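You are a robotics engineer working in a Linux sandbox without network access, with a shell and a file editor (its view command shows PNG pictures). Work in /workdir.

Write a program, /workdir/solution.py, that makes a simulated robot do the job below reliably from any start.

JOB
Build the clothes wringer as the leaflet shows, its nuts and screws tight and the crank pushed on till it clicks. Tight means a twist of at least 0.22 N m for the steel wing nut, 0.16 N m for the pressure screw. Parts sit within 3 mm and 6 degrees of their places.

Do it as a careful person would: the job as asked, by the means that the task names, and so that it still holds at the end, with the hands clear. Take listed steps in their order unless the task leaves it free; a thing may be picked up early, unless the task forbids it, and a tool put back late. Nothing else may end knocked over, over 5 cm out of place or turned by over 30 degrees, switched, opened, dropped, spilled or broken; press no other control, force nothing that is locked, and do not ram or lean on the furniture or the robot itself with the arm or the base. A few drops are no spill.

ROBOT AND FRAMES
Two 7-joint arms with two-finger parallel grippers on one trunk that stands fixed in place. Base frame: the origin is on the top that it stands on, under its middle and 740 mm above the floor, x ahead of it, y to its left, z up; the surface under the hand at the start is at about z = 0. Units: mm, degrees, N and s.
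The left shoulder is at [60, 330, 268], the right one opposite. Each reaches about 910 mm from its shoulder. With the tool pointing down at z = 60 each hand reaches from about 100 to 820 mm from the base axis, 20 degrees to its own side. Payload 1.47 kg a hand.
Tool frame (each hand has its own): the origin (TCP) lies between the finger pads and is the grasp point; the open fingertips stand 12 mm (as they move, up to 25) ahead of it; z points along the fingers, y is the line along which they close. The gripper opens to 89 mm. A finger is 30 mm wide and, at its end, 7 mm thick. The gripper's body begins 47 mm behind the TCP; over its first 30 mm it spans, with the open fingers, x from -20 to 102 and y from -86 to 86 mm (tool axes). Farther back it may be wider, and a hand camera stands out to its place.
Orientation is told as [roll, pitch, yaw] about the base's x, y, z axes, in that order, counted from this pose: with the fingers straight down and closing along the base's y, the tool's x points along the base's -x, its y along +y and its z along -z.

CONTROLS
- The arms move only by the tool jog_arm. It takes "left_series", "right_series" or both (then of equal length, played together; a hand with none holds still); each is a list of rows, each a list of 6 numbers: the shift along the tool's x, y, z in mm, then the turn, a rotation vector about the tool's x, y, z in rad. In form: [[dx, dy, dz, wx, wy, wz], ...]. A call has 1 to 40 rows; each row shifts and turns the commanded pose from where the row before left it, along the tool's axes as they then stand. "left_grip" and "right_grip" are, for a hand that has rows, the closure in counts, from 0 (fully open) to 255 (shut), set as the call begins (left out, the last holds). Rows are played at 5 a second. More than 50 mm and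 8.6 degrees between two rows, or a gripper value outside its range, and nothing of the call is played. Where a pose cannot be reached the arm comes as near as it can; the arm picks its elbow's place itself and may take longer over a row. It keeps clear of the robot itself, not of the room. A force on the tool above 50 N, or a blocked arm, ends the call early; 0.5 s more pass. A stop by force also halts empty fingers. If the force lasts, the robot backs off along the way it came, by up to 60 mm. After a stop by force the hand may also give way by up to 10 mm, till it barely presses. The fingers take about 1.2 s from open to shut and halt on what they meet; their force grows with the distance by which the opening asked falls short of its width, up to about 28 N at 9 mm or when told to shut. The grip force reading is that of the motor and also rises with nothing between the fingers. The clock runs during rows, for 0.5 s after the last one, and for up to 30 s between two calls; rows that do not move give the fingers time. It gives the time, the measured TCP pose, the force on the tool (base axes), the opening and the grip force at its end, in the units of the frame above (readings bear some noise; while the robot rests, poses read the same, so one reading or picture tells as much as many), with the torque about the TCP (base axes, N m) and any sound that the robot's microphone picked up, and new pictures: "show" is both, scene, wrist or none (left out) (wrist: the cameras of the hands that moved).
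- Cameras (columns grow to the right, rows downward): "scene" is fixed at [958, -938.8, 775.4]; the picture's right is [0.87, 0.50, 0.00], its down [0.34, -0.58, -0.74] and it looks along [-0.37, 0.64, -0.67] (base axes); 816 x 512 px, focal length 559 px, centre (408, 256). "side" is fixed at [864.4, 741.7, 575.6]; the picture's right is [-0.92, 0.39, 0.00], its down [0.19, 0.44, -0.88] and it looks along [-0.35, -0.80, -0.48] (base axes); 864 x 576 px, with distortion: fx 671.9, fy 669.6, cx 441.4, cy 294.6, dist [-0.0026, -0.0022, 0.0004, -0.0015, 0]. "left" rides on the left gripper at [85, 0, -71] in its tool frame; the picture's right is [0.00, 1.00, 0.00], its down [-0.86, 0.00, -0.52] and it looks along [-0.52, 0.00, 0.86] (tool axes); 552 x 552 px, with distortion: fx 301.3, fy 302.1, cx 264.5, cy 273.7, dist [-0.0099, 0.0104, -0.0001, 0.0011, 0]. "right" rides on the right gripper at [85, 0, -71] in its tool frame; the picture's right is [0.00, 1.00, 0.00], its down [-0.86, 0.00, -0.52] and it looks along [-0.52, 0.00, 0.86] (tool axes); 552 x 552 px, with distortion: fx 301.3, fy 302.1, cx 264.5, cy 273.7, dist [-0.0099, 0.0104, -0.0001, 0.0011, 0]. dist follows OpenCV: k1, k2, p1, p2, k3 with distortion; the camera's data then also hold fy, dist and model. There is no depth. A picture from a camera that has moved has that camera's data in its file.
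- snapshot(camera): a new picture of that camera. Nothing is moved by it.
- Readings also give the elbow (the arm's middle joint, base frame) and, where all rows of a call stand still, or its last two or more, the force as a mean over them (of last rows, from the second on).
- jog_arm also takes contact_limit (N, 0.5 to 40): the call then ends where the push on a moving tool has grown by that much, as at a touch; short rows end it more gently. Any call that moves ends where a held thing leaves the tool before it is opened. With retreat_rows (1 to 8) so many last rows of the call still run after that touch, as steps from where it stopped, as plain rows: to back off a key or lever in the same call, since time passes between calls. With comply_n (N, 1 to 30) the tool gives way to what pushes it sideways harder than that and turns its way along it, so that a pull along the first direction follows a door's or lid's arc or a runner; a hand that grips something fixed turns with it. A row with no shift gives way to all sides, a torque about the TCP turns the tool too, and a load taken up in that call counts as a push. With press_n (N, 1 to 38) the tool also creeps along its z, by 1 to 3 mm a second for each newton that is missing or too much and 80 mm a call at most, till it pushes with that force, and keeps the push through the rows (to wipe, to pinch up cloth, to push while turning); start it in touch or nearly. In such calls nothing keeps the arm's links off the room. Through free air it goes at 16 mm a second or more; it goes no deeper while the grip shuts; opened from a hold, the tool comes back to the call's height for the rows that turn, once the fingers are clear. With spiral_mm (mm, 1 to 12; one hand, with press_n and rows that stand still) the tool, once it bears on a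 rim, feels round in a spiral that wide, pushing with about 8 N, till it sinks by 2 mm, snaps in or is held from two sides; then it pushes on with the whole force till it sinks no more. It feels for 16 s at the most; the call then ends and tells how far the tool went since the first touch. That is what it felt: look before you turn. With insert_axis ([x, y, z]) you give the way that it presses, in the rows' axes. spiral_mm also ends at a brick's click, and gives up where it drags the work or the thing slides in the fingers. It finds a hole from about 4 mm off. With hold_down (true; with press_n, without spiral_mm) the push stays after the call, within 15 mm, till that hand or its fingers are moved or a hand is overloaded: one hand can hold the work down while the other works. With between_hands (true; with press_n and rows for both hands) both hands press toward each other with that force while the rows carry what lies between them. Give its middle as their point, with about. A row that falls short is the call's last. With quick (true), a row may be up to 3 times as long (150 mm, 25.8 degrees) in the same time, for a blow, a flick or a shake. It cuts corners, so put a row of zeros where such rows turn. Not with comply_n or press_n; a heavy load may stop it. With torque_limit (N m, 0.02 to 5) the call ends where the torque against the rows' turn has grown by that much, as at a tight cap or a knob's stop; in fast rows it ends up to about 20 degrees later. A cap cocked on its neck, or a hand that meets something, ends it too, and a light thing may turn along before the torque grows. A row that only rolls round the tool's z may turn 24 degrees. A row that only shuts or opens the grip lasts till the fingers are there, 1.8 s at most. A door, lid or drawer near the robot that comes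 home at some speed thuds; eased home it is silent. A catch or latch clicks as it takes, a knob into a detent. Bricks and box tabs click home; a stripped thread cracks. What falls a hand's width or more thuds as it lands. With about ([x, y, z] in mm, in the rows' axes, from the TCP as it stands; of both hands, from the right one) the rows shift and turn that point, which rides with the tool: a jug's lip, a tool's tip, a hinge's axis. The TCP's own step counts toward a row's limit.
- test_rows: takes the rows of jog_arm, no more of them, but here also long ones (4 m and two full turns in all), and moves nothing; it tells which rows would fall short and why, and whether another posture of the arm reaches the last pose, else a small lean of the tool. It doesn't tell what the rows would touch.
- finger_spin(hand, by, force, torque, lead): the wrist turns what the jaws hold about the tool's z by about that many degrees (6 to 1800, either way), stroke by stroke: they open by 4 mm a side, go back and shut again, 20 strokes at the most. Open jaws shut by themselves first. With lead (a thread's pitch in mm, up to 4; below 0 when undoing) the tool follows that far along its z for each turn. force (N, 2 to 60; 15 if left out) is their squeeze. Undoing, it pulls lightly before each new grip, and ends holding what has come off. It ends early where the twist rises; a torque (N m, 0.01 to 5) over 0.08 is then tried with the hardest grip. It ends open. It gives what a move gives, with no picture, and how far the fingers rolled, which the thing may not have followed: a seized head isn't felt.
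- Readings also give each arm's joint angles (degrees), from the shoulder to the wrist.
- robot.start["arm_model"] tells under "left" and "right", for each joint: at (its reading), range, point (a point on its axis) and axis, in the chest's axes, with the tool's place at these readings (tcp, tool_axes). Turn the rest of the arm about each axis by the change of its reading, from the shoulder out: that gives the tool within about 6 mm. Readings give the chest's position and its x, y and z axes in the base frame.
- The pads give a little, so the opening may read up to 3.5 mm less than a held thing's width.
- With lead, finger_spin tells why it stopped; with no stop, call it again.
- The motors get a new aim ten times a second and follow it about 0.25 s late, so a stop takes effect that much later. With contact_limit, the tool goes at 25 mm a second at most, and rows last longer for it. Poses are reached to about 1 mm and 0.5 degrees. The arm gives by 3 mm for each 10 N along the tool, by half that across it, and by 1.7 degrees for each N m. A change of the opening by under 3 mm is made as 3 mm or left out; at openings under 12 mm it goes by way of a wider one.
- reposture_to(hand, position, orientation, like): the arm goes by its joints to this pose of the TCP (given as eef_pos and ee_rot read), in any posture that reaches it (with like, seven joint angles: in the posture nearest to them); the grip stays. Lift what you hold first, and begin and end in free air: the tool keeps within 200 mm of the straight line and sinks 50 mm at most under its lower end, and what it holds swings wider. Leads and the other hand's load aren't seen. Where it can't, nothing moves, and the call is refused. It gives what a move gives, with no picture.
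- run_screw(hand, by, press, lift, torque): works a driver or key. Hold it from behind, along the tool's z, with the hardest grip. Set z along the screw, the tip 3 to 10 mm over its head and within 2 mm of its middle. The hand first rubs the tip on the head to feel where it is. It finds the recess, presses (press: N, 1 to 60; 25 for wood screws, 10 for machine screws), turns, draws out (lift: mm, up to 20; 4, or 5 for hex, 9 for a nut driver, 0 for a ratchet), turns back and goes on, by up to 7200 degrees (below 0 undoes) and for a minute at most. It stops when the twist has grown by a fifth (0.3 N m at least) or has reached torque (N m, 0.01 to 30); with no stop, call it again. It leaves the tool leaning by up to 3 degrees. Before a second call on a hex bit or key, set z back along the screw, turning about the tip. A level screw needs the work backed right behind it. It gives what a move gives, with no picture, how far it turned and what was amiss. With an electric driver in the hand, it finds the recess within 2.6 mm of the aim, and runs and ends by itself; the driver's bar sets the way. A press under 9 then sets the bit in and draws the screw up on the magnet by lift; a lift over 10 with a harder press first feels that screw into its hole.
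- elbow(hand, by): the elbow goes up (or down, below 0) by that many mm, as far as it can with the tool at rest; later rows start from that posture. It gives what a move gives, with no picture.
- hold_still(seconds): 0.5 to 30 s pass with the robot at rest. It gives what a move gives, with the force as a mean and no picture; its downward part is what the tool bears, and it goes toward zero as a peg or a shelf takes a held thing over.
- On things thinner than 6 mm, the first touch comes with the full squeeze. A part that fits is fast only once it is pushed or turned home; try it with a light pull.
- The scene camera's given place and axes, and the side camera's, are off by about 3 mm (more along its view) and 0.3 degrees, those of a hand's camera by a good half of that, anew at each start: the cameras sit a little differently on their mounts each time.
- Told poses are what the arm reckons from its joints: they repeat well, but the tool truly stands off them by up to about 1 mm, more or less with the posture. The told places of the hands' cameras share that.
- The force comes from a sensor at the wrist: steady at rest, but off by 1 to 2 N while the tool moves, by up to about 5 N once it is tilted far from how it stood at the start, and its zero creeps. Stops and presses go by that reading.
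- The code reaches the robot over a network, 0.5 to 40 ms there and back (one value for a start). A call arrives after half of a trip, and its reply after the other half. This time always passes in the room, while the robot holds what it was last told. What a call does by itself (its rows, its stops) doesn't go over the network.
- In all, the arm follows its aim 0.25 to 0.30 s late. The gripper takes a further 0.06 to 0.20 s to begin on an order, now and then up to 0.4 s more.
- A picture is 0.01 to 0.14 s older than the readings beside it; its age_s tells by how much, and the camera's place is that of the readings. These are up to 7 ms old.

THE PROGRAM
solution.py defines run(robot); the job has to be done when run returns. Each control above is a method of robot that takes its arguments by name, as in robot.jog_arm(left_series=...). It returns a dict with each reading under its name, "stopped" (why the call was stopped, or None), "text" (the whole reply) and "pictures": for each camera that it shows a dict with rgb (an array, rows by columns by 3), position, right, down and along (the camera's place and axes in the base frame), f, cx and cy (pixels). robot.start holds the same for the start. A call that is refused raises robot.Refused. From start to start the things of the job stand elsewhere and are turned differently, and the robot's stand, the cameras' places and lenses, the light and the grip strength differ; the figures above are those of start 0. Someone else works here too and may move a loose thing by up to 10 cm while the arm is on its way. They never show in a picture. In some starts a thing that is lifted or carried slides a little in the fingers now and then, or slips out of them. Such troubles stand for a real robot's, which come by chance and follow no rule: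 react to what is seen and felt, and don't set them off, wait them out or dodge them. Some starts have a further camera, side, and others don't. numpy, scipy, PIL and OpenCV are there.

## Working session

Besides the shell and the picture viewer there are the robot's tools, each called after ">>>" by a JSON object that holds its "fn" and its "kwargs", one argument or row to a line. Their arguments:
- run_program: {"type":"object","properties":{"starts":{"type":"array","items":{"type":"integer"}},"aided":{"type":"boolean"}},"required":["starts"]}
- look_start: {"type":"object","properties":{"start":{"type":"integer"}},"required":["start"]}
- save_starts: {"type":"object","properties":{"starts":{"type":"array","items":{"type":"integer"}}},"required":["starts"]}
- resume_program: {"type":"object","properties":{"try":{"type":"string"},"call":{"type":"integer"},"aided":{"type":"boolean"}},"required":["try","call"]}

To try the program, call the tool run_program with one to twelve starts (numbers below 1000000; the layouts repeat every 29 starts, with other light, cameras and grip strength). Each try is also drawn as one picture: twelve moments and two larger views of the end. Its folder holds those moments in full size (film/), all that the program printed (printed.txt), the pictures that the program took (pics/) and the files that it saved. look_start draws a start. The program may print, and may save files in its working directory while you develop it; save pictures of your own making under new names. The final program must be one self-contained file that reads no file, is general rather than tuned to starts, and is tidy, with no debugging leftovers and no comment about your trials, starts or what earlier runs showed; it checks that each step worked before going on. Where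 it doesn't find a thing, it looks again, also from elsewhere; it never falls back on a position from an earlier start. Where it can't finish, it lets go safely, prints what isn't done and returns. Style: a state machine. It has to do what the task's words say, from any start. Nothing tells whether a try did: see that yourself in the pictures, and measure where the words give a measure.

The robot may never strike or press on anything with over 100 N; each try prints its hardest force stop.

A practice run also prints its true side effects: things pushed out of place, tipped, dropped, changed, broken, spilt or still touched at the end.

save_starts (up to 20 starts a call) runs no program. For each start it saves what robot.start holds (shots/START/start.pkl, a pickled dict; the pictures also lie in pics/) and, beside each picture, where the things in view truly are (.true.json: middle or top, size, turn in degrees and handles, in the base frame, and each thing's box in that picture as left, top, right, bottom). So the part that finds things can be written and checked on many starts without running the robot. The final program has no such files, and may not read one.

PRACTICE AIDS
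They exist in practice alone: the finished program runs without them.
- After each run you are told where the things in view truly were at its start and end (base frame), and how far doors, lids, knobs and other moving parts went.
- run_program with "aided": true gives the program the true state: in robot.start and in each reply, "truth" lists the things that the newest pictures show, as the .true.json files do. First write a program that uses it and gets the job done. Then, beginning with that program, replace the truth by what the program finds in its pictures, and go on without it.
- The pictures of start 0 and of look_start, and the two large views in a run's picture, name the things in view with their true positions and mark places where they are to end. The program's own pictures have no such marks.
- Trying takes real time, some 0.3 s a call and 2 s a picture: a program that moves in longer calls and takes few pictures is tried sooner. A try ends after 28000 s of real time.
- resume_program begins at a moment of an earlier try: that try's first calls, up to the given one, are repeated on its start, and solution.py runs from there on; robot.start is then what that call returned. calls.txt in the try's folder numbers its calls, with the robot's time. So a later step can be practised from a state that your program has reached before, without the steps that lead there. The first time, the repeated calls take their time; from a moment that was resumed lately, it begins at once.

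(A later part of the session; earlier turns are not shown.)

```bash
cd /workdir/dev; cat p10_geom.py p20_shape.py p30_parts.py
```

```text
import functools
import itertools
import re
from dataclasses import dataclass

import cv2
import numpy as np
from scipy import fft
from scipy.spatial.transform import Rotation

X, Y, Z = np.eye(3)
DOWN = np.diag([-1.0, 1.0, -1.0])


# ---------------------------------------------------------------- poses

def rot(axis, degrees):
    return Rotation.from_rotvec(np.radians(degrees) * np.asarray(axis, float)).as_matrix()


def pose(position=(0, 0, 0), rotation=None):
    result = np.eye(4)
    result[:3, 3] = position
    if rotation is not None:
        result[:3, :3] = rotation
    return result


def flat(x, y, z, yaw):
    return pose((x, y, z), rot(Z, yaw))


def inverse(t):
    return pose(-t[:3, :3].T @ t[:3, 3], t[:3, :3].T)


def apply(t, points):
    return np.asarray(points, float) @ t[:3, :3].T + t[:3, 3]


def shifted(t, offset):
    return pose(t[:3, 3] + offset, t[:3, :3])


def twist(step):
    """The pose for a small shift (mm) and turn (rad)."""
    return pose(step[:3], Rotation.from_rotvec(step[3:]).as_matrix())


def untwist(t):
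    return np.r_[t[:3, 3], Rotation.from_matrix(t[:3, :3]).as_rotvec()]


def yaw_of(t):
    return float(np.degrees(np.arctan2(t[1, 0], t[0, 0])))


def tilt_of(t):
    return float(np.degrees(np.arccos(np.clip(t[2, 2], -1, 1))))


def wrap(degrees, period=360.0):
    return (degrees + period / 2) % period - period / 2


def gap(a, b):
    """Distance (mm) and angle (degrees) between two poses."""
    step = untwist(inverse(a) @ b)
    return float(np.linalg.norm(step[:3])), float(np.degrees(np.linalg.norm(step[3:])))


def unit(v):
    v = np.asarray(v, float)
    return v / np.maximum(np.linalg.norm(v, axis=-1, keepdims=True), 1e-9)
# ---------------------------------------------------------------- solid models

class Prism:
    """A convex outline, drawn in the two axes that follow `axis`, pulled out along it."""

    def __init__(self, outline, axis, low, high, paint=None):
        outline = np.asarray(outline, float)
        side = np.roll(outline, -1, 0) - outline
        if np.sum(outline[:, 0] * side[:, 1] - outline[:, 1] * side[:, 0]) < 0:
            outline = outline[::-1]
            side = np.roll(outline, -1, 0) - outline
        self.along, self.across = np.eye(3)[axis], np.eye(3)[[(axis + 1) % 3, (axis + 2) % 3]]
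        self.low, self.high, self.paint = min(low, high), max(low, high), paint
        self.ring = outline @ self.across
        self.walls = unit(np.c_[side[:, 1], -side[:, 0]]) @ self.across
        self.normals = np.vstack([self.walls, -self.along, self.along])
        self.offsets = np.r_[np.sum(self.walls * self.ring, 1), -self.low, self.high]
        self.corners = np.vstack([self.ring + self.along * self.low, self.ring + self.along * self.high])

    def edges(self, spacing):
        """Rows of a point, the piece of edge that it stands for and the normals of the faces that meet there."""
        count = len(self.ring)
        for i in range(count):
            j = (i + 1) % count
            yield self.line(i, i + count, self.walls[i - 1], self.walls[i], spacing)
            yield self.line(i, j, self.walls[i], -self.along, spacing)
            yield self.line(i + count, j + count, self.walls[i], self.along, spacing)

    def line(self, i, j, first, second, spacing):
        a, b = self.corners[i], self.corners[j]
        length = np.linalg.norm(b - a)
        count = max(1, int(round(length / min(spacing, max(length / 5, 1.5)))))
        points = a + np.outer((np.arange(count) + 0.5) / count, b - a)
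        return np.hstack([points, np.tile(np.r_[(b - a) / count, first, second], (count, 1))])

    def outline(self, eye, spacing):
        return np.zeros((0, 12))

    def inner(self):
        """Points well inside, more of them in a larger solid."""
        middle, size = self.corners.mean(0), np.sort(np.ptp(self.corners, axis=0))
        count = int(np.clip(size[1] * size[2] / 120, 2, 40))
        mix = np.random.default_rng(0).dirichlet(np.full(len(self.corners), 1.5 / len(self.corners)), count)
        return middle + 0.7 * (mix @ self.corners - middle)


class Cylinder(Prism):
    def __init__(self, centre, radius, axis, low, high, paint=None, rims=(True, True)):
        angles = np.arange(16) * np.pi / 8
        super().__init__(np.asarray(centre) + radius * np.c_[np.cos(angles), np.sin(angles)], axis, low, high, paint)
        self.centre, self.radius, self.rims = np.asarray(centre, float) @ self.across, radius, rims

    def edges(self, spacing):
        for height, sign, shown in zip((self.low, self.high), (-1, 1), self.rims):
            if shown:
                yield circle(self.centre + self.along * height, self.radius, self.along * sign, self.across)

    def outline(self, eye, spacing):
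        """The two lines along which the round wall turns away from the eye."""
        toward = eye - self.centre - self.along * (eye @ self.along)
        sine = min(self.radius / max(np.linalg.norm(toward), 1e-6), 0.999)
        toward = unit(toward)
        length = self.high - self.low
        count = max(2, int(round(length / min(spacing, max(length / 5, 1.5)))))
        heights = self.low + (np.arange(count) + 0.5) / count * length
        rows = []
        for sign in (-1, 1):
            out = toward * sine + sign * np.cross(self.along, toward) * np.sqrt(1 - sine ** 2)
            points = self.centre + out * self.radius + np.outer(heights, self.along)
            rows.append(np.hstack([points, np.tile(np.r_[self.along * length / count, out, toward], (count, 1))]))
        return np.vstack(rows)


def circle(centre, radius, normal, across, hole=False):
    count = int(np.clip(radius * 3, 12, 24))
    angles = (np.arange(count) + 0.5) * 2 * np.pi / count
    out = np.c_[np.cos(angles), np.sin(angles)] @ across
    face = np.tile(normal, (count, 1))
    pieces = np.cross(face, out) * 2 * np.pi * radius / count
    return np.hstack([centre + radius * out, pieces, face if hole else out, face])


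def box(xs, ys, zs, paint=None):
    return Prism([(xs[0], ys[0]), (xs[1], ys[0]), (xs[1], ys[1]), (xs[0], ys[1])], 2, zs[0], zs[1], paint)


def hole(x, y, z, radius, facing=1):
    return circle(np.array([x, y, z], float), radius, Z * facing, np.eye(3)[:2], hole=True)


def ring_of(paint, radius, z):
    return [(paint, rot(Z, angle) @ (radius, 0, z)) for angle in range(30, 360, 60)]


class Shape:
    """A union of convex solids, with points along its true edges, which may be rounded, and spots of paint."""

    def __init__(self, solids, marks=(), spacing=8.0, rounding=0.0, spots=()):
        self.solids, self.spacing, self.rounding = solids, spacing, rounding
        self.normals = np.vstack([s.normals for s in self.solids])
        self.offsets = np.concatenate([s.offsets for s in self.solids])
        self.starts = np.cumsum([0] + [len(s.offsets) for s in self.solids[:-1]])
        self.corners = np.vstack([s.corners for s in self.solids])
        self.low, self.high = self.corners.min(0), self.corners.max(0)
        rows = np.vstack([edge for s in solids for edge in s.edges(spacing)])
        self.skin = np.vstack([self.corners, rows[:, :3]] + [s.outline(eye, spacing)[:, :3] for s in solids
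                                                            for eye in 1e4 * np.eye(3)])
        filled = sum(self.contains(rows[:, :3] + 0.4 * (a * rows[:, 6:9] + b * rows[:, 9:]), 0.0).astype(int)
                     for a, b in ((1, 1), (1, -1), (-1, 1)))
        concave = filled == 2
        rows[concave, 6:] = np.tile(rows[concave, 6:9], 2)
        self.rows = np.vstack([rows[filled % 2 == 0], *marks])
        painted = [(s.paint, point) for s in solids if s.paint for point in s.inner()] + list(spots)
        self.paints = np.array([paint for paint, _ in painted])
        self.inner = np.array([point for _, point in painted]).reshape(-1, 3)

    def depth(self, points):
        """How far each point lies outside the shape, by the nearest face plane; negative inside."""
        return np.maximum.reduceat(points @ self.normals.T - self.offsets, self.starts, axis=1).min(1)

    def contains(self, points, margin):
        return self.depth(points) < margin

    def blocks(self, eye, points, margin=-0.25):
        """Whether the shape, grown by the margin, stands between the eye and each point."""
        rate = (points - eye) @ self.normals.T
        room = self.offsets + margin - self.normals @ eye
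        cross = room / np.where(np.abs(rate) < 1e-9, 1e-9, rate)
        enter = np.maximum.reduceat(np.where(rate <= -1e-9, cross, 0.0), self.starts, axis=1)
        leave = np.minimum.reduceat(np.where(rate > -1e-9, cross, 1.0), self.starts, axis=1)
        return (enter < np.minimum(leave, 1.0)).any(1)

    def seen(self, eye):
        """Points and tangents of the edges that face an eye given in the shape's own axes."""
        rows = np.vstack([self.rows] + [s.outline(eye, self.spacing) for s in self.solids])
        points, tangents, first, second = np.split(rows, 4, axis=1)
        sight, middle = unit(eye - points), first + second
        facing = np.c_[np.sum(sight * first, 1), np.sum(sight * second, 1)]
        grazed = unit(np.cross(tangents, sight))
        grazed *= np.sign(np.sum(grazed * middle, 1, keepdims=True))
        inset = np.where(facing.min(1, keepdims=True) > 0.2, unit(middle), grazed)
        inset -= middle / (1 + np.sum(first * second, 1, keepdims=True))
        inset[(np.arange(len(rows)) >= len(self.rows)) | np.all(first == second, 1)] = 0
        shown = facing.max(1) > 0.08
        shown[shown] = ~self.blocks(eye, points[shown])
        return (points + self.rounding * inset)[shown], tangents[shown]
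# ---------------------------------------------------------------- the kit

POST = 118.0
SIDES = (1, -1)
TRAY_FLOOR = 4.0


def frame_shape():
    solids = [box((-140, 140), (-75, 75), (0, 12), 'green')]
    for end in SIDES:
        thick = (end * POST - 12, end * POST + 12)
        solids += [box((-90, 90), (end * 27, end * 31), (12, 16), 'green'),
                   box(thick, (-13, 13), (12, 56), 'green'),
                   Cylinder((end * POST, -end * 20), 3, 2, 184, 208)]
        for side in SIDES:
            wing = [(side * 27, 72), (side * 68, 72), (side * 68, 65), (side * 27, 25)]
            solids += [box(thick, (side * 13, side * 27), (12, 184), 'green'),
                       Prism(wing, 0, end * POST - 6, end * POST + 6, 'green'),
                       Cylinder((end * POST, side * 53), 2.5, 2, 72, 82)]
    return Shape(solids, rounding=1.8)


def pan_shape():
    walls = [box((-104, 104), (side * 23.1, side * 24.6), (-10, 10), 'grey') for side in SIDES]
    walls += [box((side * 102.5, side * 104), (-23.1, 23.1), (-10, 10), 'grey') for side in SIDES]
    return Shape(walls + [box((-102.5, 102.5), (-23.1, 23.1), (-10, -8.5), 'grey')], rounding=0.5)


def bearing_shape():
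    solids = [box((-12.8, 12.8), (-6, 6), (-10, -0.7), 'brass')]
    for side in SIDES:
        solids.append(box((-12.8, 12.8), (side * 6, side * 12.2), (-10, 10), 'brass'))
        for end in SIDES:
            solids.append(box((end * 12.8, end * 16.5), (side * 6, side * 19), (-6.5, 10), 'brass'))
        solids.append(box((side * 12.8, side * 16.5), (-6, 6), (-6.5, -0.7), 'brass'))
    return Shape(solids, spacing=3, rounding=1.3)


def saddle_shape():
    flanges = [box((end * 12.8, end * 16.5), (-19, 19), (-10, 0.3), 'brown') for end in SIDES]
    return Shape([box((-12.8, 12.8), (-12.4, 12.4), (-14, 0.3), 'brown'), Cylinder((0, 0), 4, 2, 0.3, 13, 'brown')]
                 + flanges, spacing=3, rounding=0.8)


def roller_shape(cranked):
    solids = [Cylinder((0, 0), 20, 0, -100, 100, 'white')]
    for end in SIDES:
        if cranked:
            solids += [Cylinder((0, 0), 14, 0, end * 100, end * 104.5, 'brass'),
                       Cylinder((0, 0), 12.2, 0, end * 107, end * 129, 'brass')]
        solids.append(Cylinder((0, 0), 5, 0, end * 100, 163 if cranked and end > 0 else end * 136))
    return Shape(solids, rounding=2.5)


def plank_shape(half_width, half_height, holes):
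    marks = [hole(x, y, side * half_height, radius, side) for x, y, radius in holes for side in SIDES]
    return Shape([box((-130, 130), (-half_width, half_width), (-half_height, half_height), 'wood')], marks)


def bar_shape():
    tongues = [box((end * 105, end * 130), (-12.4, 12.4), (-6, 6), 'green') for end in SIDES]
    return Shape([box((-105, 105), (-16, 16), (-6, 6), 'green')] + tongues)


def spring_shape():
    return Shape([Cylinder((0, 0), 8.4, 2, 0, 24)], [hole(0, 0, 23, 5.9), hole(0, 0, 1, 5.9, -1)], 3, 1.5,
                 ring_of('dark', 3.3, 22.5) + ring_of('steel', 7.2, 23))


def nut_shape():
    wings = [Prism([(3, side * 8), (12, side * 18), (19, side * 18), (19, side * 13), (8, side * 5)], 1, -1.75, 1.75)
             for side in SIDES]
    spots = [('steel', (side * x, 0, x + 2)) for side in SIDES for x in (10, 12, 14, 16)]
    return Shape([Cylinder((0, 0), 8, 2, 0, 8)] + wings, [hole(0, 0, 8, 3)], 2, spots=spots + ring_of('steel', 5.5, 8))


def screw_shape():
    return Shape([box((-18, 18), (-3.7, 3.7), (32, 50), 'red'), Cylinder((0, 0), 8, 2, 24.5, 32, 'red'),
                  Cylinder((0, 0), 4, 2, 0, 24.5)], spacing=3, rounding=1.0)


def crank_shape():
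    return Shape([Cylinder((0, 0), 10.6, 0, -18.6, 6.3, 'green'), box((-5, 5), (10, 75.3), (-5, 5), 'green'),
                  Cylinder((70.3, 0), 11, 0, 5.5, 66, 'orange')], spacing=4)


def tray_shape(x, y, ribs=()):
    walls = [box((-x, x), (side * (y - 4.5), side * y), (0, 15.5)) for side in SIDES]
    walls += [box((side * (x - 4.5), side * x), (-y, y), (0, 15.5)) for side in SIDES]
    return Shape(walls + [box((-x, x), (-y, y), (0, TRAY_FLOOR)), *ribs])


FRAME = frame_shape()
LARGE_TRAY = tray_shape(165, 140, [box((end * 80, end * 88), (87, 129), (0, 14)) for end in SIDES])
SMALL_TRAY = tray_shape(62, 144.5)
SHAPES = {
    'frame': FRAME,
    'pan': pan_shape(),
    'bearing': bearing_shape(),
    'plain roller': roller_shape(False),
    'crank roller': roller_shape(True),
    'saddle': saddle_shape(),
    'spring': spring_shape(),
    'bar': bar_shape(),
    'beam': plank_shape(27, 8, [(end * POST, -end * 20, 3.5) for end in SIDES] + [(end * 58, 0, 4.2) for end in SIDES]),
    'nut': nut_shape(),
    'screw': screw_shape(),
    'board': plank_shape(22, 6, [(end * POST, 0, 3.6) for end in SIDES]),
    'crank': crank_shape(),
}


# ---------------------------------------------------------------- the hand

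CAMERA = pose((85, 0, -71), np.array([[0, 1, 0], [-0.8557, 0, -0.5175], [-0.5175, 0, 0.8557]]).T)


def fingertip(opening):
    """How far the fingertips stand ahead of the tool's origin."""
    return float(np.sqrt(55 ** 2 - (opening / 2 - 9) ** 2) - 30.04)


def closure(opening):
    return int(round(np.interp(opening, (0, 3.2, 7.6, 16, 26, 36.8, 46.8, 58, 68, 78.8, 88.8),
                               (255, 245, 230, 210, 180, 150, 120, 90, 60, 30, 0))))


@functools.lru_cache(maxsize=None)
def hand_shape(opening, whole=True):
    """The gripper at an opening in whole mm; if not whole, only as much as its own camera sees."""
    tip, pad = fingertip(opening), opening / 2
    knuckle = np.interp(opening, (0, 33, 44, 89), (53, 67, 70.5, 87))
    solids = [box((-28, 28), (-48, 48), (-85, -45)) if whole else box((-24, 24), (-90, 90), (-85, -49.5))]
    for side in SIDES:
        link = [(side * pad, tip - 40), (side * (pad + 22), tip - 40), (side * (pad + 30), tip - 55), (0, -50)]
        solids += [box((-15.5, 15.5), (side * pad, side * (pad + 7)), (tip - 11, tip)),
                   box((-15.5, 15.5), (side * pad, side * (pad + 14)), (tip - 40, tip - 11)),
                   Prism(link[:3] + [(side * min(pad + 4, 20), -47)], 0, -15, 15),
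                   box((-8, 8), (side * 30, side * knuckle), (tip - 78, tip - 58))]
    if whole:
        solids += [box((-37, 37), (-48, 48), (-120, -85)), Cylinder((0, 0), 46, 2, -285, -120),
                   box((-57, -31), (-16, 16), (-118, -80)), box((75, 112), (-13, 13), (-96, -62)),
                   box((28, 75), (-13, 13), (-110, -80))]
    return Shape(solids)
```

```bash
cd /workdir/dev; cat p40_vision.py p50_arm.py
```

```text
# ---------------------------------------------------------------- pictures

# Each paint as ranges of log(red / green), log(green / blue) and brightness.
PAINTS = {
    'green': ((-0.8, -0.22), (0.05, 0.42), (20, 200)),
    'wood': ((-0.02, 0.22), (0.1, 0.48), (120, 300)),
    'white': ((-0.06, 0.12), (-0.06, 0.24), (90, 300)),
    'grey': ((-0.2, 0.06), (-0.2, 0.12), (40, 300)),
    'steel': ((-0.18, 0.14), (-0.25, 0.25), (50, 300)),
    'dark': ((-2.0, 2.0), (-2.0, 2.0), (0, 85)),
    'brass': ((-0.02, 0.24), (0.04, 1.5), (60, 300)),
    'brown': ((0.26, 0.55), (0.22, 0.75), (55, 235)),
    'orange': ((0.33, 0.7), (0.2, 0.65), (90, 300)),
    'red': ((0.45, 2.0), (-0.15, 0.2), (70, 300)),
    'blue': ((-0.9, -0.12), (-0.95, -0.22), (25, 300)),
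}


def sample(image, pixels):
    spots = np.asarray(pixels, np.float32).reshape(-1, pixels.shape[-2], 2)
    values = cv2.remap(image, spots[..., 0], spots[..., 1], cv2.INTER_LINEAR)
    return values.reshape(pixels.shape[:-1] + image.shape[2:])


def edge_field(tone, blur, faint):
    """Edge directions as doubled angles, of length near 1 wherever the contrast is clear."""
    smooth = cv2.GaussianBlur(tone, (0, 0), blur)
    gx, gy = (cv2.Sobel(smooth, cv2.CV_32F, *order, scale=blur / 8) for order in ((1, 0), (0, 1)))
    terms = np.dstack([np.sum(gx * gx - gy * gy, 2), np.sum(2 * gx * gy, 2), np.sum(gx * gx + gy * gy, 2)])
    terms = cv2.GaussianBlur(terms, (0, 0), 0.7 * blur)
    around = cv2.GaussianBlur(terms[..., 2], (0, 0), 1.5 * blur)
    field = terms[..., :2] / (0.6 * terms[..., 2] + 0.4 * around + faint ** 2)[..., None]
    return 1.3 * field - 0.8 * cv2.GaussianBlur(field, (0, 0), 3 * blur)


def balance(tangents):
    """Weights that keep a few short edges from being outvoted by many parallel ones."""
    weights = np.sum((unit(tangents) @ unit(tangents).T) ** 8, 1) ** -0.6
    return weights / weights.sum()


class View:
    """A hand camera's picture, freed of distortion, and where it was taken."""

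    def __init__(self, picture, opening, mount, shift):
        left, _, right = np.linalg.svd(np.array([picture['right'], picture['down'], picture['along']]).T)
        self.told = shift @ pose(picture['position'], left @ right)
        self.pose, self.tool = self.told @ mount, self.told @ inverse(CAMERA)
        self.focal, self.centre = picture['f'], np.array([picture['cx'], picture['cy']]) - 0.5
        lens, ideal = (np.array([[self.focal, 0, self.centre[0]], [0, fy, self.centre[1]], [0, 0, 1]])
                       for fy in (picture.get('fy', self.focal), self.focal))
        self.size = np.array(picture['rgb'].shape[1::-1])
        maps = cv2.initUndistortRectifyMap(lens, np.asarray(picture.get('dist', np.zeros(5)), float), None, ideal,
                                           tuple(map(int, self.size)), cv2.CV_32FC1)
        self.rgb = cv2.remap(np.asarray(picture['rgb'], np.float32), *maps, cv2.INTER_LINEAR,
                             borderMode=cv2.BORDER_REPLICATE)
        self.tone = np.sqrt(self.rgb * 255)
        self.smooth = cv2.GaussianBlur(self.tone, (0, 0), 0.7)
        self.hand = hand_shape(int(np.clip(round(opening), 0, 89)), whole=False)
        self.cache = {}

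    def field(self, blur):
        if blur not in self.cache:
            self.cache[blur] = edge_field(self.tone, blur, 3.0)
        return self.cache[blur]

    def paint(self, name):
        """For each pixel, from 0 to 1, how well it agrees with a paint."""
        if name not in self.cache:
            smooth = cv2.GaussianBlur(self.rgb, (0, 0), 1.0) + 2
            red, green, blue = np.log(smooth).transpose(2, 0, 1)
            measures = zip((red - green, green - blue, smooth.max(2)), PAINTS[name], (0.08, 0.1, 25))
            self.cache[name] = np.prod([np.clip(1 + np.minimum(value - low, high - value) / soft, 0, 1)
                                        for value, (low, high), soft in measures], 0).astype(np.float32)
        return self.cache[name]

    def pixels(self, local):
        return self.focal * local[..., :2] / np.maximum(local[..., 2:], 1.0) + self.centre

    def project(self, points):
        return self.pixels(apply(inverse(self.pose), points))

    def shows(self, points, others=()):
        """Which points lie in the picture with neither the hand nor the other things before them."""
        pixels = self.project(points)
        shown = (apply(inverse(self.pose), points)[:, 2] > 25) & np.all((pixels > 5) & (pixels < self.size - 6), 1)
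        for (shape, where), margin in zip([(self.hand, self.tool), *others], itertools.chain([2.0], itertools.repeat(0.3))):
            if shown.any():
                into = inverse(where)
                shown[shown] = ~shape.blocks(apply(into, self.pose[:3, 3]), apply(into, points[shown]), margin)
        return shown

    def edges(self, shape, where, others=()):
        """The shape's visible edge points and tangents, in its own axes."""
        eye = apply(inverse(where), self.pose[:3, 3])
        points, tangents = shape.seen(eye)
        shown = self.shows(apply(where, points), others)
        shown &= np.abs(np.sum(unit(points - eye) * unit(tangents), 1)) < 0.97
        return points[shown], tangents[shown]

    def agreement(self, points, tangents, poses, blur):
        """For each pose of a thing, how well the picture's edges run along its edges, at best 1."""
        local = inverse(self.pose) @ poses
        turned = local[:, :3, :3].transpose(0, 2, 1)
        spots, ways = points @ turned + local[:, None, :3, 3], tangents @ turned
        dx, dy = np.moveaxis(ways[..., :2] - spots[..., :2] / spots[..., 2:] * ways[..., 2:], -1, 0)
        field = sample(self.field(blur), self.pixels(spots))
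        along = (field[..., 0] * (dy * dy - dx * dx) - 2 * field[..., 1] * dx * dy) / (dx * dx + dy * dy + 1e-9)
        return along @ balance(tangents)

    def colour(self, shape, where, others=()):
        """How well the picture shows the thing's paints where it would be."""
        points = apply(where, shape.inner)
        shown = self.shows(points, others)
        if not shown.any():
            return 0.5
        pixels, paints = self.project(points[shown]), shape.paints[shown]
        shares = [sample(self.paint(paint), pixels[paints == paint]).mean() for paint in set(paints)]
        return float(np.prod(shares) ** (1 / len(shares)))

    def constraints(self, shape, where, reach, others=()):
        """Rows that tie small moves of the thing and of the camera to the edges found within reach (px)."""
        points, tangents = self.edges(shape, where, others)
        if len(points) < 6:
            return np.zeros((0, 12)), np.zeros(0)
        local = inverse(self.pose) @ where
        spots, ways = apply(local, points), tangents @ local[:3, :3].T
        slope = spots[:, :2] / spots[:, 2:]
        along = unit(ways[:, :2] - slope * ways[:, 2:])
        across = np.c_[-along[:, 1], along[:, 0]]
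        steps = np.arange(-reach - 1, reach + 1.01, 0.5)
        line = self.pixels(spots)[:, None] + steps[:, None] * across[:, None]
        profile = sum(sample(self.smooth, line + shift * along[:, None]) for shift in (-1, 0, 1)) / 3
        contrast = np.linalg.norm(profile[:, 2:] - profile[:, :-2], axis=2)
        before, here, after = contrast[:, :-2], contrast[:, 1:-1], contrast[:, 2:]
        peaks = np.where((here >= before) & (here > after), here * np.exp(-0.8 * (steps[2:-2] / reach) ** 2), 0)
        best = np.arange(len(points)), peaks.argmax(1)
        bend = np.minimum(before[best] - 2 * here[best] + after[best], -1e-6)
        offset = steps[2:-2][best[1]] + np.clip(0.25 * (before[best] - after[best]) / bend, -0.5, 0.5)
        weight = np.clip((np.where(peaks[best] > 0, here[best], 0) - 3) / 10, 0, 1)
        weight *= np.clip(1 - (offset / (reach + 0.5)) ** 2, 0, 1) ** 2 / (1 + (offset / max(0.5, reach / 3)) ** 2)
        weight = np.sqrt(weight * min(1.0, 60 / len(points))) / 0.5
        pull = self.focal / spots[:, 2:] * np.c_[across, -np.sum(across * slope, 1)]
        own = pull @ local[:3, :3]
        return np.c_[own, np.cross(points, own), -pull, -np.cross(spots, pull)] * weight[:, None], offset * weight


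def spread(x, y, z, roll, pitch, yaw):
    """How uncertain a pose is along and about its own axes, from mm and degrees."""
    return np.r_[x, y, z, np.radians([roll, pitch, yaw])]


def twists(steps):
    poses = np.tile(np.eye(4), (len(steps), 1, 1))
    poses[:, :3, 3], poses[:, :3, :3] = steps[:, :3], Rotation.from_rotvec(steps[:, 3:]).as_matrix()
    return poses


def align(views, shape, where, doubt, others=()):
    """Searches the poses about a guess for the one whose edges agree best with the pictures."""
    sights = []
    for view in views:
        points, tangents = view.edges(shape, where, others)
        every = len(points) // 120 + 1
        if len(points) >= 8:
            sights.append(functools.partial(view.agreement, points[::every], tangents[::every]))
    if not sights:
        return where
    found, random = [], np.random.default_rng(0)
    for stages in (((2.5, 1.0, 700), (2.5, 0.4, 300), (1.0, 0.2, 300), (1.0, 0.08, 200)),
                   ((1.0, 1.2, 2500), (1.0, 0.3, 700), (1.0, 0.1, 300))):
        parents = np.zeros((1, 6))
        for blur, scale, count in stages:
            steps = np.vstack([parents, parents[random.integers(len(parents), size=count)]
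                               + random.normal(size=(count, 6)) * scale])
            poses = where @ twists(steps * doubt)
            scores = np.mean([agreement(poses, blur) for agreement in sights], 0) - 0.006 * np.sum(steps ** 2, 1)
            parents = steps[np.argsort(-scores)[:16]]
        found.append((scores.max(), poses[scores.argmax()]))
    return max(found, key=lambda best: best[0])[1]


def refine(views, shape, where, prior, doubt, others=(), reaches=(2.5, 2.0, 1.5, 1.5)):
    """Fits a pose to the edges in the pictures, drawn toward a prior of the given doubt."""
    for reach in reaches:
        normal, right = np.diag(doubt ** -2.0), -untwist(inverse(prior) @ where) / doubt ** 2
        for view in views:
            rows, offsets = view.constraints(shape, where, reach, others)
            normal, right = normal + rows[:, :6].T @ rows[:, :6], right + rows[:, :6].T @ offsets
        where = where @ twist(np.linalg.solve(normal, right))
    return where


def likeness(view, shape, where, others=()):
    """From 0 to 1, how much the picture shows this thing at this pose; None if it is mostly out of sight."""
    points, tangents = view.edges(shape, where, others)
    if len(points) < np.clip(0.2 * len(shape.seen(apply(inverse(where), view.pose[:3, 3]))[0]), 8, 40):
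        return None
    edges = float(view.agreement(points, tangents, where[None], 1.0)[0])
    return edges * (0.5 + 0.5 * view.colour(shape, where, others)) if len(shape.inner) else edges


def track(view, shape, guess, doubt, others=(), earlier=()):
    """The pose near a guess at which a picture and earlier ones show the thing, and its likeness there."""
    views = [*earlier, view]
    where = refine(views, shape, align(views, shape, guess, doubt, others), guess, doubt, others)
    return where, likeness(view, shape, where, others) or 0.0


def calibrate(views, frame, others=()):
    """Fits a camera's seat on its hand together with the frame's pose, from pictures taken all round."""
    mount, level = np.zeros(6), frame
    doubt = np.r_[spread(20, 20, 0.7, 0.15, 0.15, 5), spread(1.5, 1.5, 2.2, 0.2, 0.2, 0.2)]
    for reach in (5, 4, 3, 2.5, 2, 1.5, 1.5):
        normal, right = np.diag(doubt ** -2.0), -np.r_[untwist(inverse(level) @ frame), mount] / doubt ** 2
        for view in views:
            view.pose = view.told @ twist(mount)
            rows, offsets = view.constraints(FRAME, frame, reach, others)
            normal, right = normal + rows.T @ rows, right + rows.T @ offsets
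        step = np.linalg.solve(normal, right)
        frame, mount = frame @ twist(step[:6]), mount + step[6:]
    for view in views:
        view.pose = view.told @ twist(mount)
    return twist(mount), frame


def sweep(view, shape, lying, centre, half_span, period, count):
    """Slides and turns the thing's outline over a top view of the table; gives the poses that agree best."""
    points, tangents = shape.seen(apply(inverse(lying), (0, 0, 1e4)))
    points, tangents = apply(lying, points), tangents @ lying[:3, :3].T
    lengths = np.linalg.norm(tangents[:, :2], axis=1)
    nearness = np.exp(-((points[:, 2, None] - points[:, 2]) / 6) ** 2)
    height = points[np.argmax(nearness @ lengths), 2]
    level = (lengths > 0.3) & (np.abs(points[:, 2] - height) < 12)
    weights = balance(tangents[level, :2]) * np.sqrt(lengths[level])
    points, tangents = points[level, :2] @ (1, 1j), unit(tangents[level, :2]) @ (1, 1j)
    inner = apply(lying, shape.inner)[:, :2] @ (1, 1j)
    radius = np.abs(points).max()
    cell = float(np.clip(radius / 16, 1.0, 2.5))
    size = cv2.getOptimalDFTSize(int(2 * (half_span + radius) / cell))
    axis = (np.arange(size) - size // 2) * cell
    ground = np.dstack([*np.meshgrid(centre[0] + axis, centre[1] + axis), np.full((size, size), height)])
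    pixels = view.project(ground)
    inside = cv2.erode(np.all((pixels > 2) & (pixels < view.size - 3), 2).astype(np.uint8), np.ones((7, 7)))
    field = edge_field(sample(view.smooth, pixels), 1.0, 4.0) * inside[..., None]
    layers = [(fft.fft2(field[..., 0] + 1j * field[..., 1]), points, -tangents ** 2 * weights / weights.sum(), 2)]
    for paint in set(shape.paints):
        mine = inner[shape.paints == paint]
        layers.append((fft.fft2(sample(view.paint(paint), pixels) - 1), mine, np.full(len(mine), 0.5 / len(inner)), 0))
    yaws = np.linspace(0, period, max(1, int(np.radians(period) * radius / (2.5 * cell))), endpoint=False)
    scores = np.empty((len(yaws), size, size), np.float32)
    for index, turn in enumerate(np.exp(1j * np.radians(yaws))):
        total = 0
        for spectrum, spots, weights, power in layers:
            stamp, cells = np.zeros((size, size), np.complex64), np.round(spots * turn / cell)
            np.add.at(stamp, (cells.imag.astype(int), cells.real.astype(int)), weights * turn ** power)
            total = total + spectrum * np.conj(fft.fft2(stamp))
        scores[index] = fft.ifft2(total).real
    scores[:, np.abs(axis) > half_span] = scores[:, :, np.abs(axis) > half_span] = -1
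    found, near = [], int(np.ceil(max(5.0, 0.15 * radius) / cell))
    for _ in range(count):
        index, row, column = np.unravel_index(scores.argmax(), scores.shape)
        found.append((float(scores[index, row, column]), flat(*ground[row, column, :2], 0, yaws[index]) @ lying))
        scores[np.abs(wrap(yaws - yaws[index], period)) < 25,
               max(row - near, 0):row + near + 1, max(column - near, 0):column + near + 1] = -1
    return found
# ---------------------------------------------------------------- the arms

class Setback(Exception):
    """A step did not work out as it should."""


def upright(position, yaw, pitch=0.0):
    """A tool pose with the fingers down, pitched so that the camera looks more steeply."""
    return pose(position, rot(Z, yaw) @ rot(Y, pitch) @ DOWN)


def lean_and_yaw(tool):
    """Splits a tool's orientation into its lean from straight down (rotation vector) and its yaw."""
    axis = np.cross(-Z, tool[:3, 2])
    lean = unit(axis) * np.arctan2(np.linalg.norm(axis), -tool[2, 2])
    return lean, yaw_of(Rotation.from_rotvec(-lean).as_matrix() @ tool[:3, :3] @ DOWN)


def paced(poses, pace, turn):
    """Takes poses from a finely drawn path at most `pace` mm and `turn` degrees apart, easing in and out."""
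    steps = np.array([untwist(inverse(a) @ b) for a, b in zip(poses, poses[1:])])
    effort = np.maximum(np.linalg.norm(steps[:, :3], axis=1) / pace,
                        np.degrees(np.linalg.norm(steps[:, 3:], axis=1)) / turn)
    marks = np.r_[0, np.cumsum(effort + 1e-9)]
    ramp = max(1.0, pace / 10)
    for count in itertools.count(1):
        speeds = np.minimum(1, np.minimum(np.arange(1, count + 1), np.arange(count, 0, -1)) / ramp)
        if speeds.sum() >= marks[-1] - 1e-6:
            break
    places = np.interp(np.cumsum(speeds) / speeds.sum() * marks[-1], marks, np.arange(len(marks)))
    indices = np.minimum(places.astype(int), len(steps) - 1)
    return [poses[i] @ twist(steps[i] * (place - i)) for i, place in zip(indices, places)]


def nearest(path, tool):
    """The pose on a path that lies nearest to the given one."""
    fine = [a @ twist(untwist(inverse(a) @ b) * share)
            for a, b in zip(path, path[1:]) for share in np.linspace(0, 1, 17)]
    return min(fine, key=lambda near: np.hypot(*gap(near, tool)))


class Chain:
    """An arm's joints, to tell beforehand whether and how it reaches a pose with its elbow up."""

    def __init__(self, model, chest):
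        self.at, self.limits = np.array(model['at']), np.array(model['range'])
        self.axes, self.points = unit(model['axis']) @ chest[:3, :3].T, apply(chest, model['point'])
        self.tool = chest @ pose(model['tcp'], np.array(model['tool_axes']).T)
        self.shoulder = self.points[0]

    def forward(self, angles):
        """The tool's pose, and each joint's axis and point."""
        turns = Rotation.from_rotvec(self.axes * np.radians(angles - self.at)[:, None]).as_matrix()
        moved, axes, points = np.eye(4), [], []
        for turn, axis, point in zip(turns, self.axes, self.points):
            axes.append(moved[:3, :3] @ axis)
            points.append(apply(moved, point))
            moved = moved @ pose(point - turn @ point, turn)
        return moved @ self.tool, np.array(axes), np.array(points)

    def bearing(self, tool):
        """The direction of the wrist from the shoulder."""
        wrist = apply(tool, (0, 0, -247)) - self.shoulder
        return float(np.degrees(np.arctan2(wrist[1], wrist[0])))

    def winding(self, tool):
        """How far the wrist is turned from its stop, from 0 to 360."""
        return (lean_and_yaw(tool)[1] - self.bearing(tool)) % 360

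    def wound_yaw(self, tool):
        """The tool's yaw, counted so that going evenly between two values never crosses the wrist's stop."""
        return self.bearing(tool) + self.winding(tool)

    def stretch(self, tool):
        """How much of its length the arm needs."""
        wrist = apply(tool, (0, 0, -247)) - self.shoulder
        return float(np.hypot(np.hypot(*wrist[:2]) + 76 * tool[2, 2], wrist[2]) / 649)

    def solve(self, tool):
        """The joint angles for a pose, or None if it is out of reach or near a joint's stop."""
        if self.stretch(tool) > 0.965 or not 15 < self.winding(tool) < 345:
            return None
        angles = np.array([0.0, 15, 0, 85, 0, 70, 0])
        now, axes, _ = self.forward(angles)
        angles[0] = axes[0, 2] * (self.bearing(tool) - self.bearing(now))
        angles[6] = axes[6, 2] * (self.winding(tool) - self.winding(now))
        free = [0, 1, 3, 4, 5, 6]
        for _ in range(25):
            now, axes, points = self.forward(angles)
            miss = np.r_[(tool - now)[:3, 3] / 300, Rotation.from_matrix(tool[:3, :3] @ now[:3, :3].T).as_rotvec()]
            if np.linalg.norm(miss) < 3e-3:
                within = np.all((angles > self.limits[:, 0] + 12) & (angles < self.limits[:, 1] - 12))
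                return angles if within and angles[5] > 12 and abs(angles[4]) < 100 else None
            rates = np.c_[np.cross(axes, now[:3, 3] - points) / 300, axes][free].T
            step = np.degrees(np.linalg.solve(rates.T @ rates + 1e-4 * np.eye(6), rates.T @ miss))
            angles[free] += step * min(1.0, 25 / np.abs(step).max())
        return None


class Arm:
    """One arm with its gripper and camera.

    aim: the pose that it was last told.
    mount: how its camera is off from its given place.
    shift: what makes its readings agree with those of the other arm.
    load: the shape that it holds, and that shape's pose in the tool's axes.
    """

    def __init__(self, robot, side, readings):
        self.robot, self.side, self.readings = robot, side, readings
        chest = pose(readings['chest position'], np.array(readings['chest axes']).T)
        self.chain = Chain(readings['arm_model'][side], chest)
        self.mount, self.shift, self.load = np.eye(4), np.eye(4), None
        self.aim, self.told_opening = self.pose, self.opening

    def read(self, name):
        return np.array(self.readings[f'{self.side}_{name}'], float)

    @property
    def pose(self):
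        turn = Rotation.from_euler('xyz', self.read('ee_rot'), degrees=True).as_matrix()
        return self.shift @ pose(self.read('eef_pos'), turn @ DOWN)

    @property
    def opening(self):
        return float(self.read('grip_width'))

    @property
    def wrench(self):
        """Force and torque on the tool, in the base's axes."""
        averaged = f'{self.side}_mean force' in self.readings
        return np.r_[self.read('mean force' if averaged else 'ft_force'), self.read('wrist_torque')]

    def holds(self, width):
        return max(width - 4, width / 2) < self.opening < width + 2.5

    def rebase(self, shift):
        self.shift, self.aim = shift @ self.shift, shift @ self.aim

    def call(self, control, **arguments):
        reply = getattr(self.robot, control)(**arguments)
        for key in [key for key in self.readings if key.endswith('mean force')]:
            del self.readings[key]
        self.readings.update(reply)
        return reply

    def play(self, poses, opening=None, rest=0, **options):
        """Goes through the poses and stays for `rest` rows; tells why it was stopped, if it was."""
        poses = list(poses) + [poses[-1] if len(poses) else self.aim] * rest
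        if opening is not None:
            options[f'{self.side}_grip'], self.told_opening = closure(opening), opening
        for first in range(0, len(poses), 40):
            path = [self.aim] + poses[first:first + 40]
            rows = [np.round(untwist(inverse(a) @ b), 6).tolist() for a, b in zip(path, path[1:])]
            stopped = self.call('jog_arm', **{f'{self.side}_series': rows}, **options)['stopped']
            if stopped and "on the row's line" not in stopped:
                self.aim = self.pose
            else:
                self.aim = nearest(path, self.pose) if stopped else path[-1]
            if stopped:
                return stopped
        return None

    def way_to(self, goal, pace=30.0, turn=7.0, start=None):
        start = self.aim if start is None else start
        way = untwist(inverse(start) @ goal)
        return paced([start @ twist(way * share) for share in np.linspace(0, 1, 9)], pace, turn)

    def line(self, goal, pace=30.0, turn=7.0, **options):
        return self.play(self.way_to(goal, pace, turn), **options)

    def move(self, goal, pace=30.0, **options):
        """Goes straight through free air."""
        stopped = self.line(goal, pace, **options)
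        if stopped:
            raise Setback(f'the {self.side} arm was stopped: {stopped}')

    def grip(self, opening):
        """Opens or shuts the fingers on the spot and waits for them."""
        self.play([], opening, rest=2)

    def travel(self, goal, ceiling, opening=None):
        """Goes to a pose over everything in the way; ceiling(points) is the height that the points must keep."""
        start, body = self.aim, hand_shape(int(min(89, max(self.told_opening, self.opening, opening or 0)))).skin[::3]
        if self.load:
            body = np.vstack([body, apply(self.load[1], self.load[0].skin)])
        ends = [np.r_[end[:3, 3], lean_and_yaw(end)[0], self.chain.wound_yaw(end)] for end in (start, goal)]
        ways = np.linspace(*ends, 40)
        path = [pose(way[:3], Rotation.from_rotvec(way[3:6]).as_matrix() @ rot(Z, way[6]) @ DOWN) for way in ways]
        needs = np.array([way[2] + np.max(ceiling(spots) - spots[:, 2])
                          for way, spots in zip(ways, (apply(tool, body) for tool in path))])
        stride = max(np.linalg.norm(ways[1, :2] - ways[0, :2]), 2 * abs(ways[1, 6] - ways[0, 6]), 0.5)
        apart = np.maximum(np.abs(np.arange(40)[:, None] - np.arange(40)) - 1, 0) * stride
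        heights = np.maximum(ways[:, 2], np.max(needs - 1.5 * apart, 1))
        path = [start] + [shifted(tool, Z * (height - tool[2, 3])) for tool, height in zip(path, heights)] + [goal]
        stopped = self.play(paced(path, 36.0 if self.load else 48.0, 8.2), opening, rest=1)
        if not stopped and np.any(np.greater(gap(self.pose, goal), (2.5, 0.7))):
            self.play([], rest=2)
            self.aim = self.pose
            stopped = self.line(goal, rest=2)
        if stopped or np.any(np.greater(gap(self.pose, goal), (5, 2))):
            self.aim = self.pose
            raise Setback(f'the {self.side} arm did not arrive: {stopped or "it fell short"}')
        self.raise_elbow()

    def raise_elbow(self):
        """Keeps the elbow from drifting aside, where it would meet the wall or the leaflet."""
        angles = self.chain.solve(self.aim)
        sag = 0 if angles is None else self.chain.forward(angles)[2][3, 2] - self.read('elbow')[2]
        if sag > 15:
            self.call('elbow', hand=self.side, by=float(sag))

    def unwind(self, goal):
        """Goes by its joints to a pose in free air, with the elbow up and the wrist unwound."""
        told = inverse(self.shift) @ goal
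        orientation = Rotation.from_matrix(told[:3, :3] @ DOWN).as_euler('xyz', degrees=True)
        stopped = self.call('reposture_to', hand=self.side, position=told[:3, 3].tolist(),
                            orientation=orientation.tolist(), like=self.chain.solve(goal).tolist())['stopped']
        self.aim = self.pose if stopped else goal

    def look(self):
        picture = self.robot.snapshot(camera=self.side)['pictures'][self.side]
        return View(picture, self.opening, self.mount, self.shift)
```

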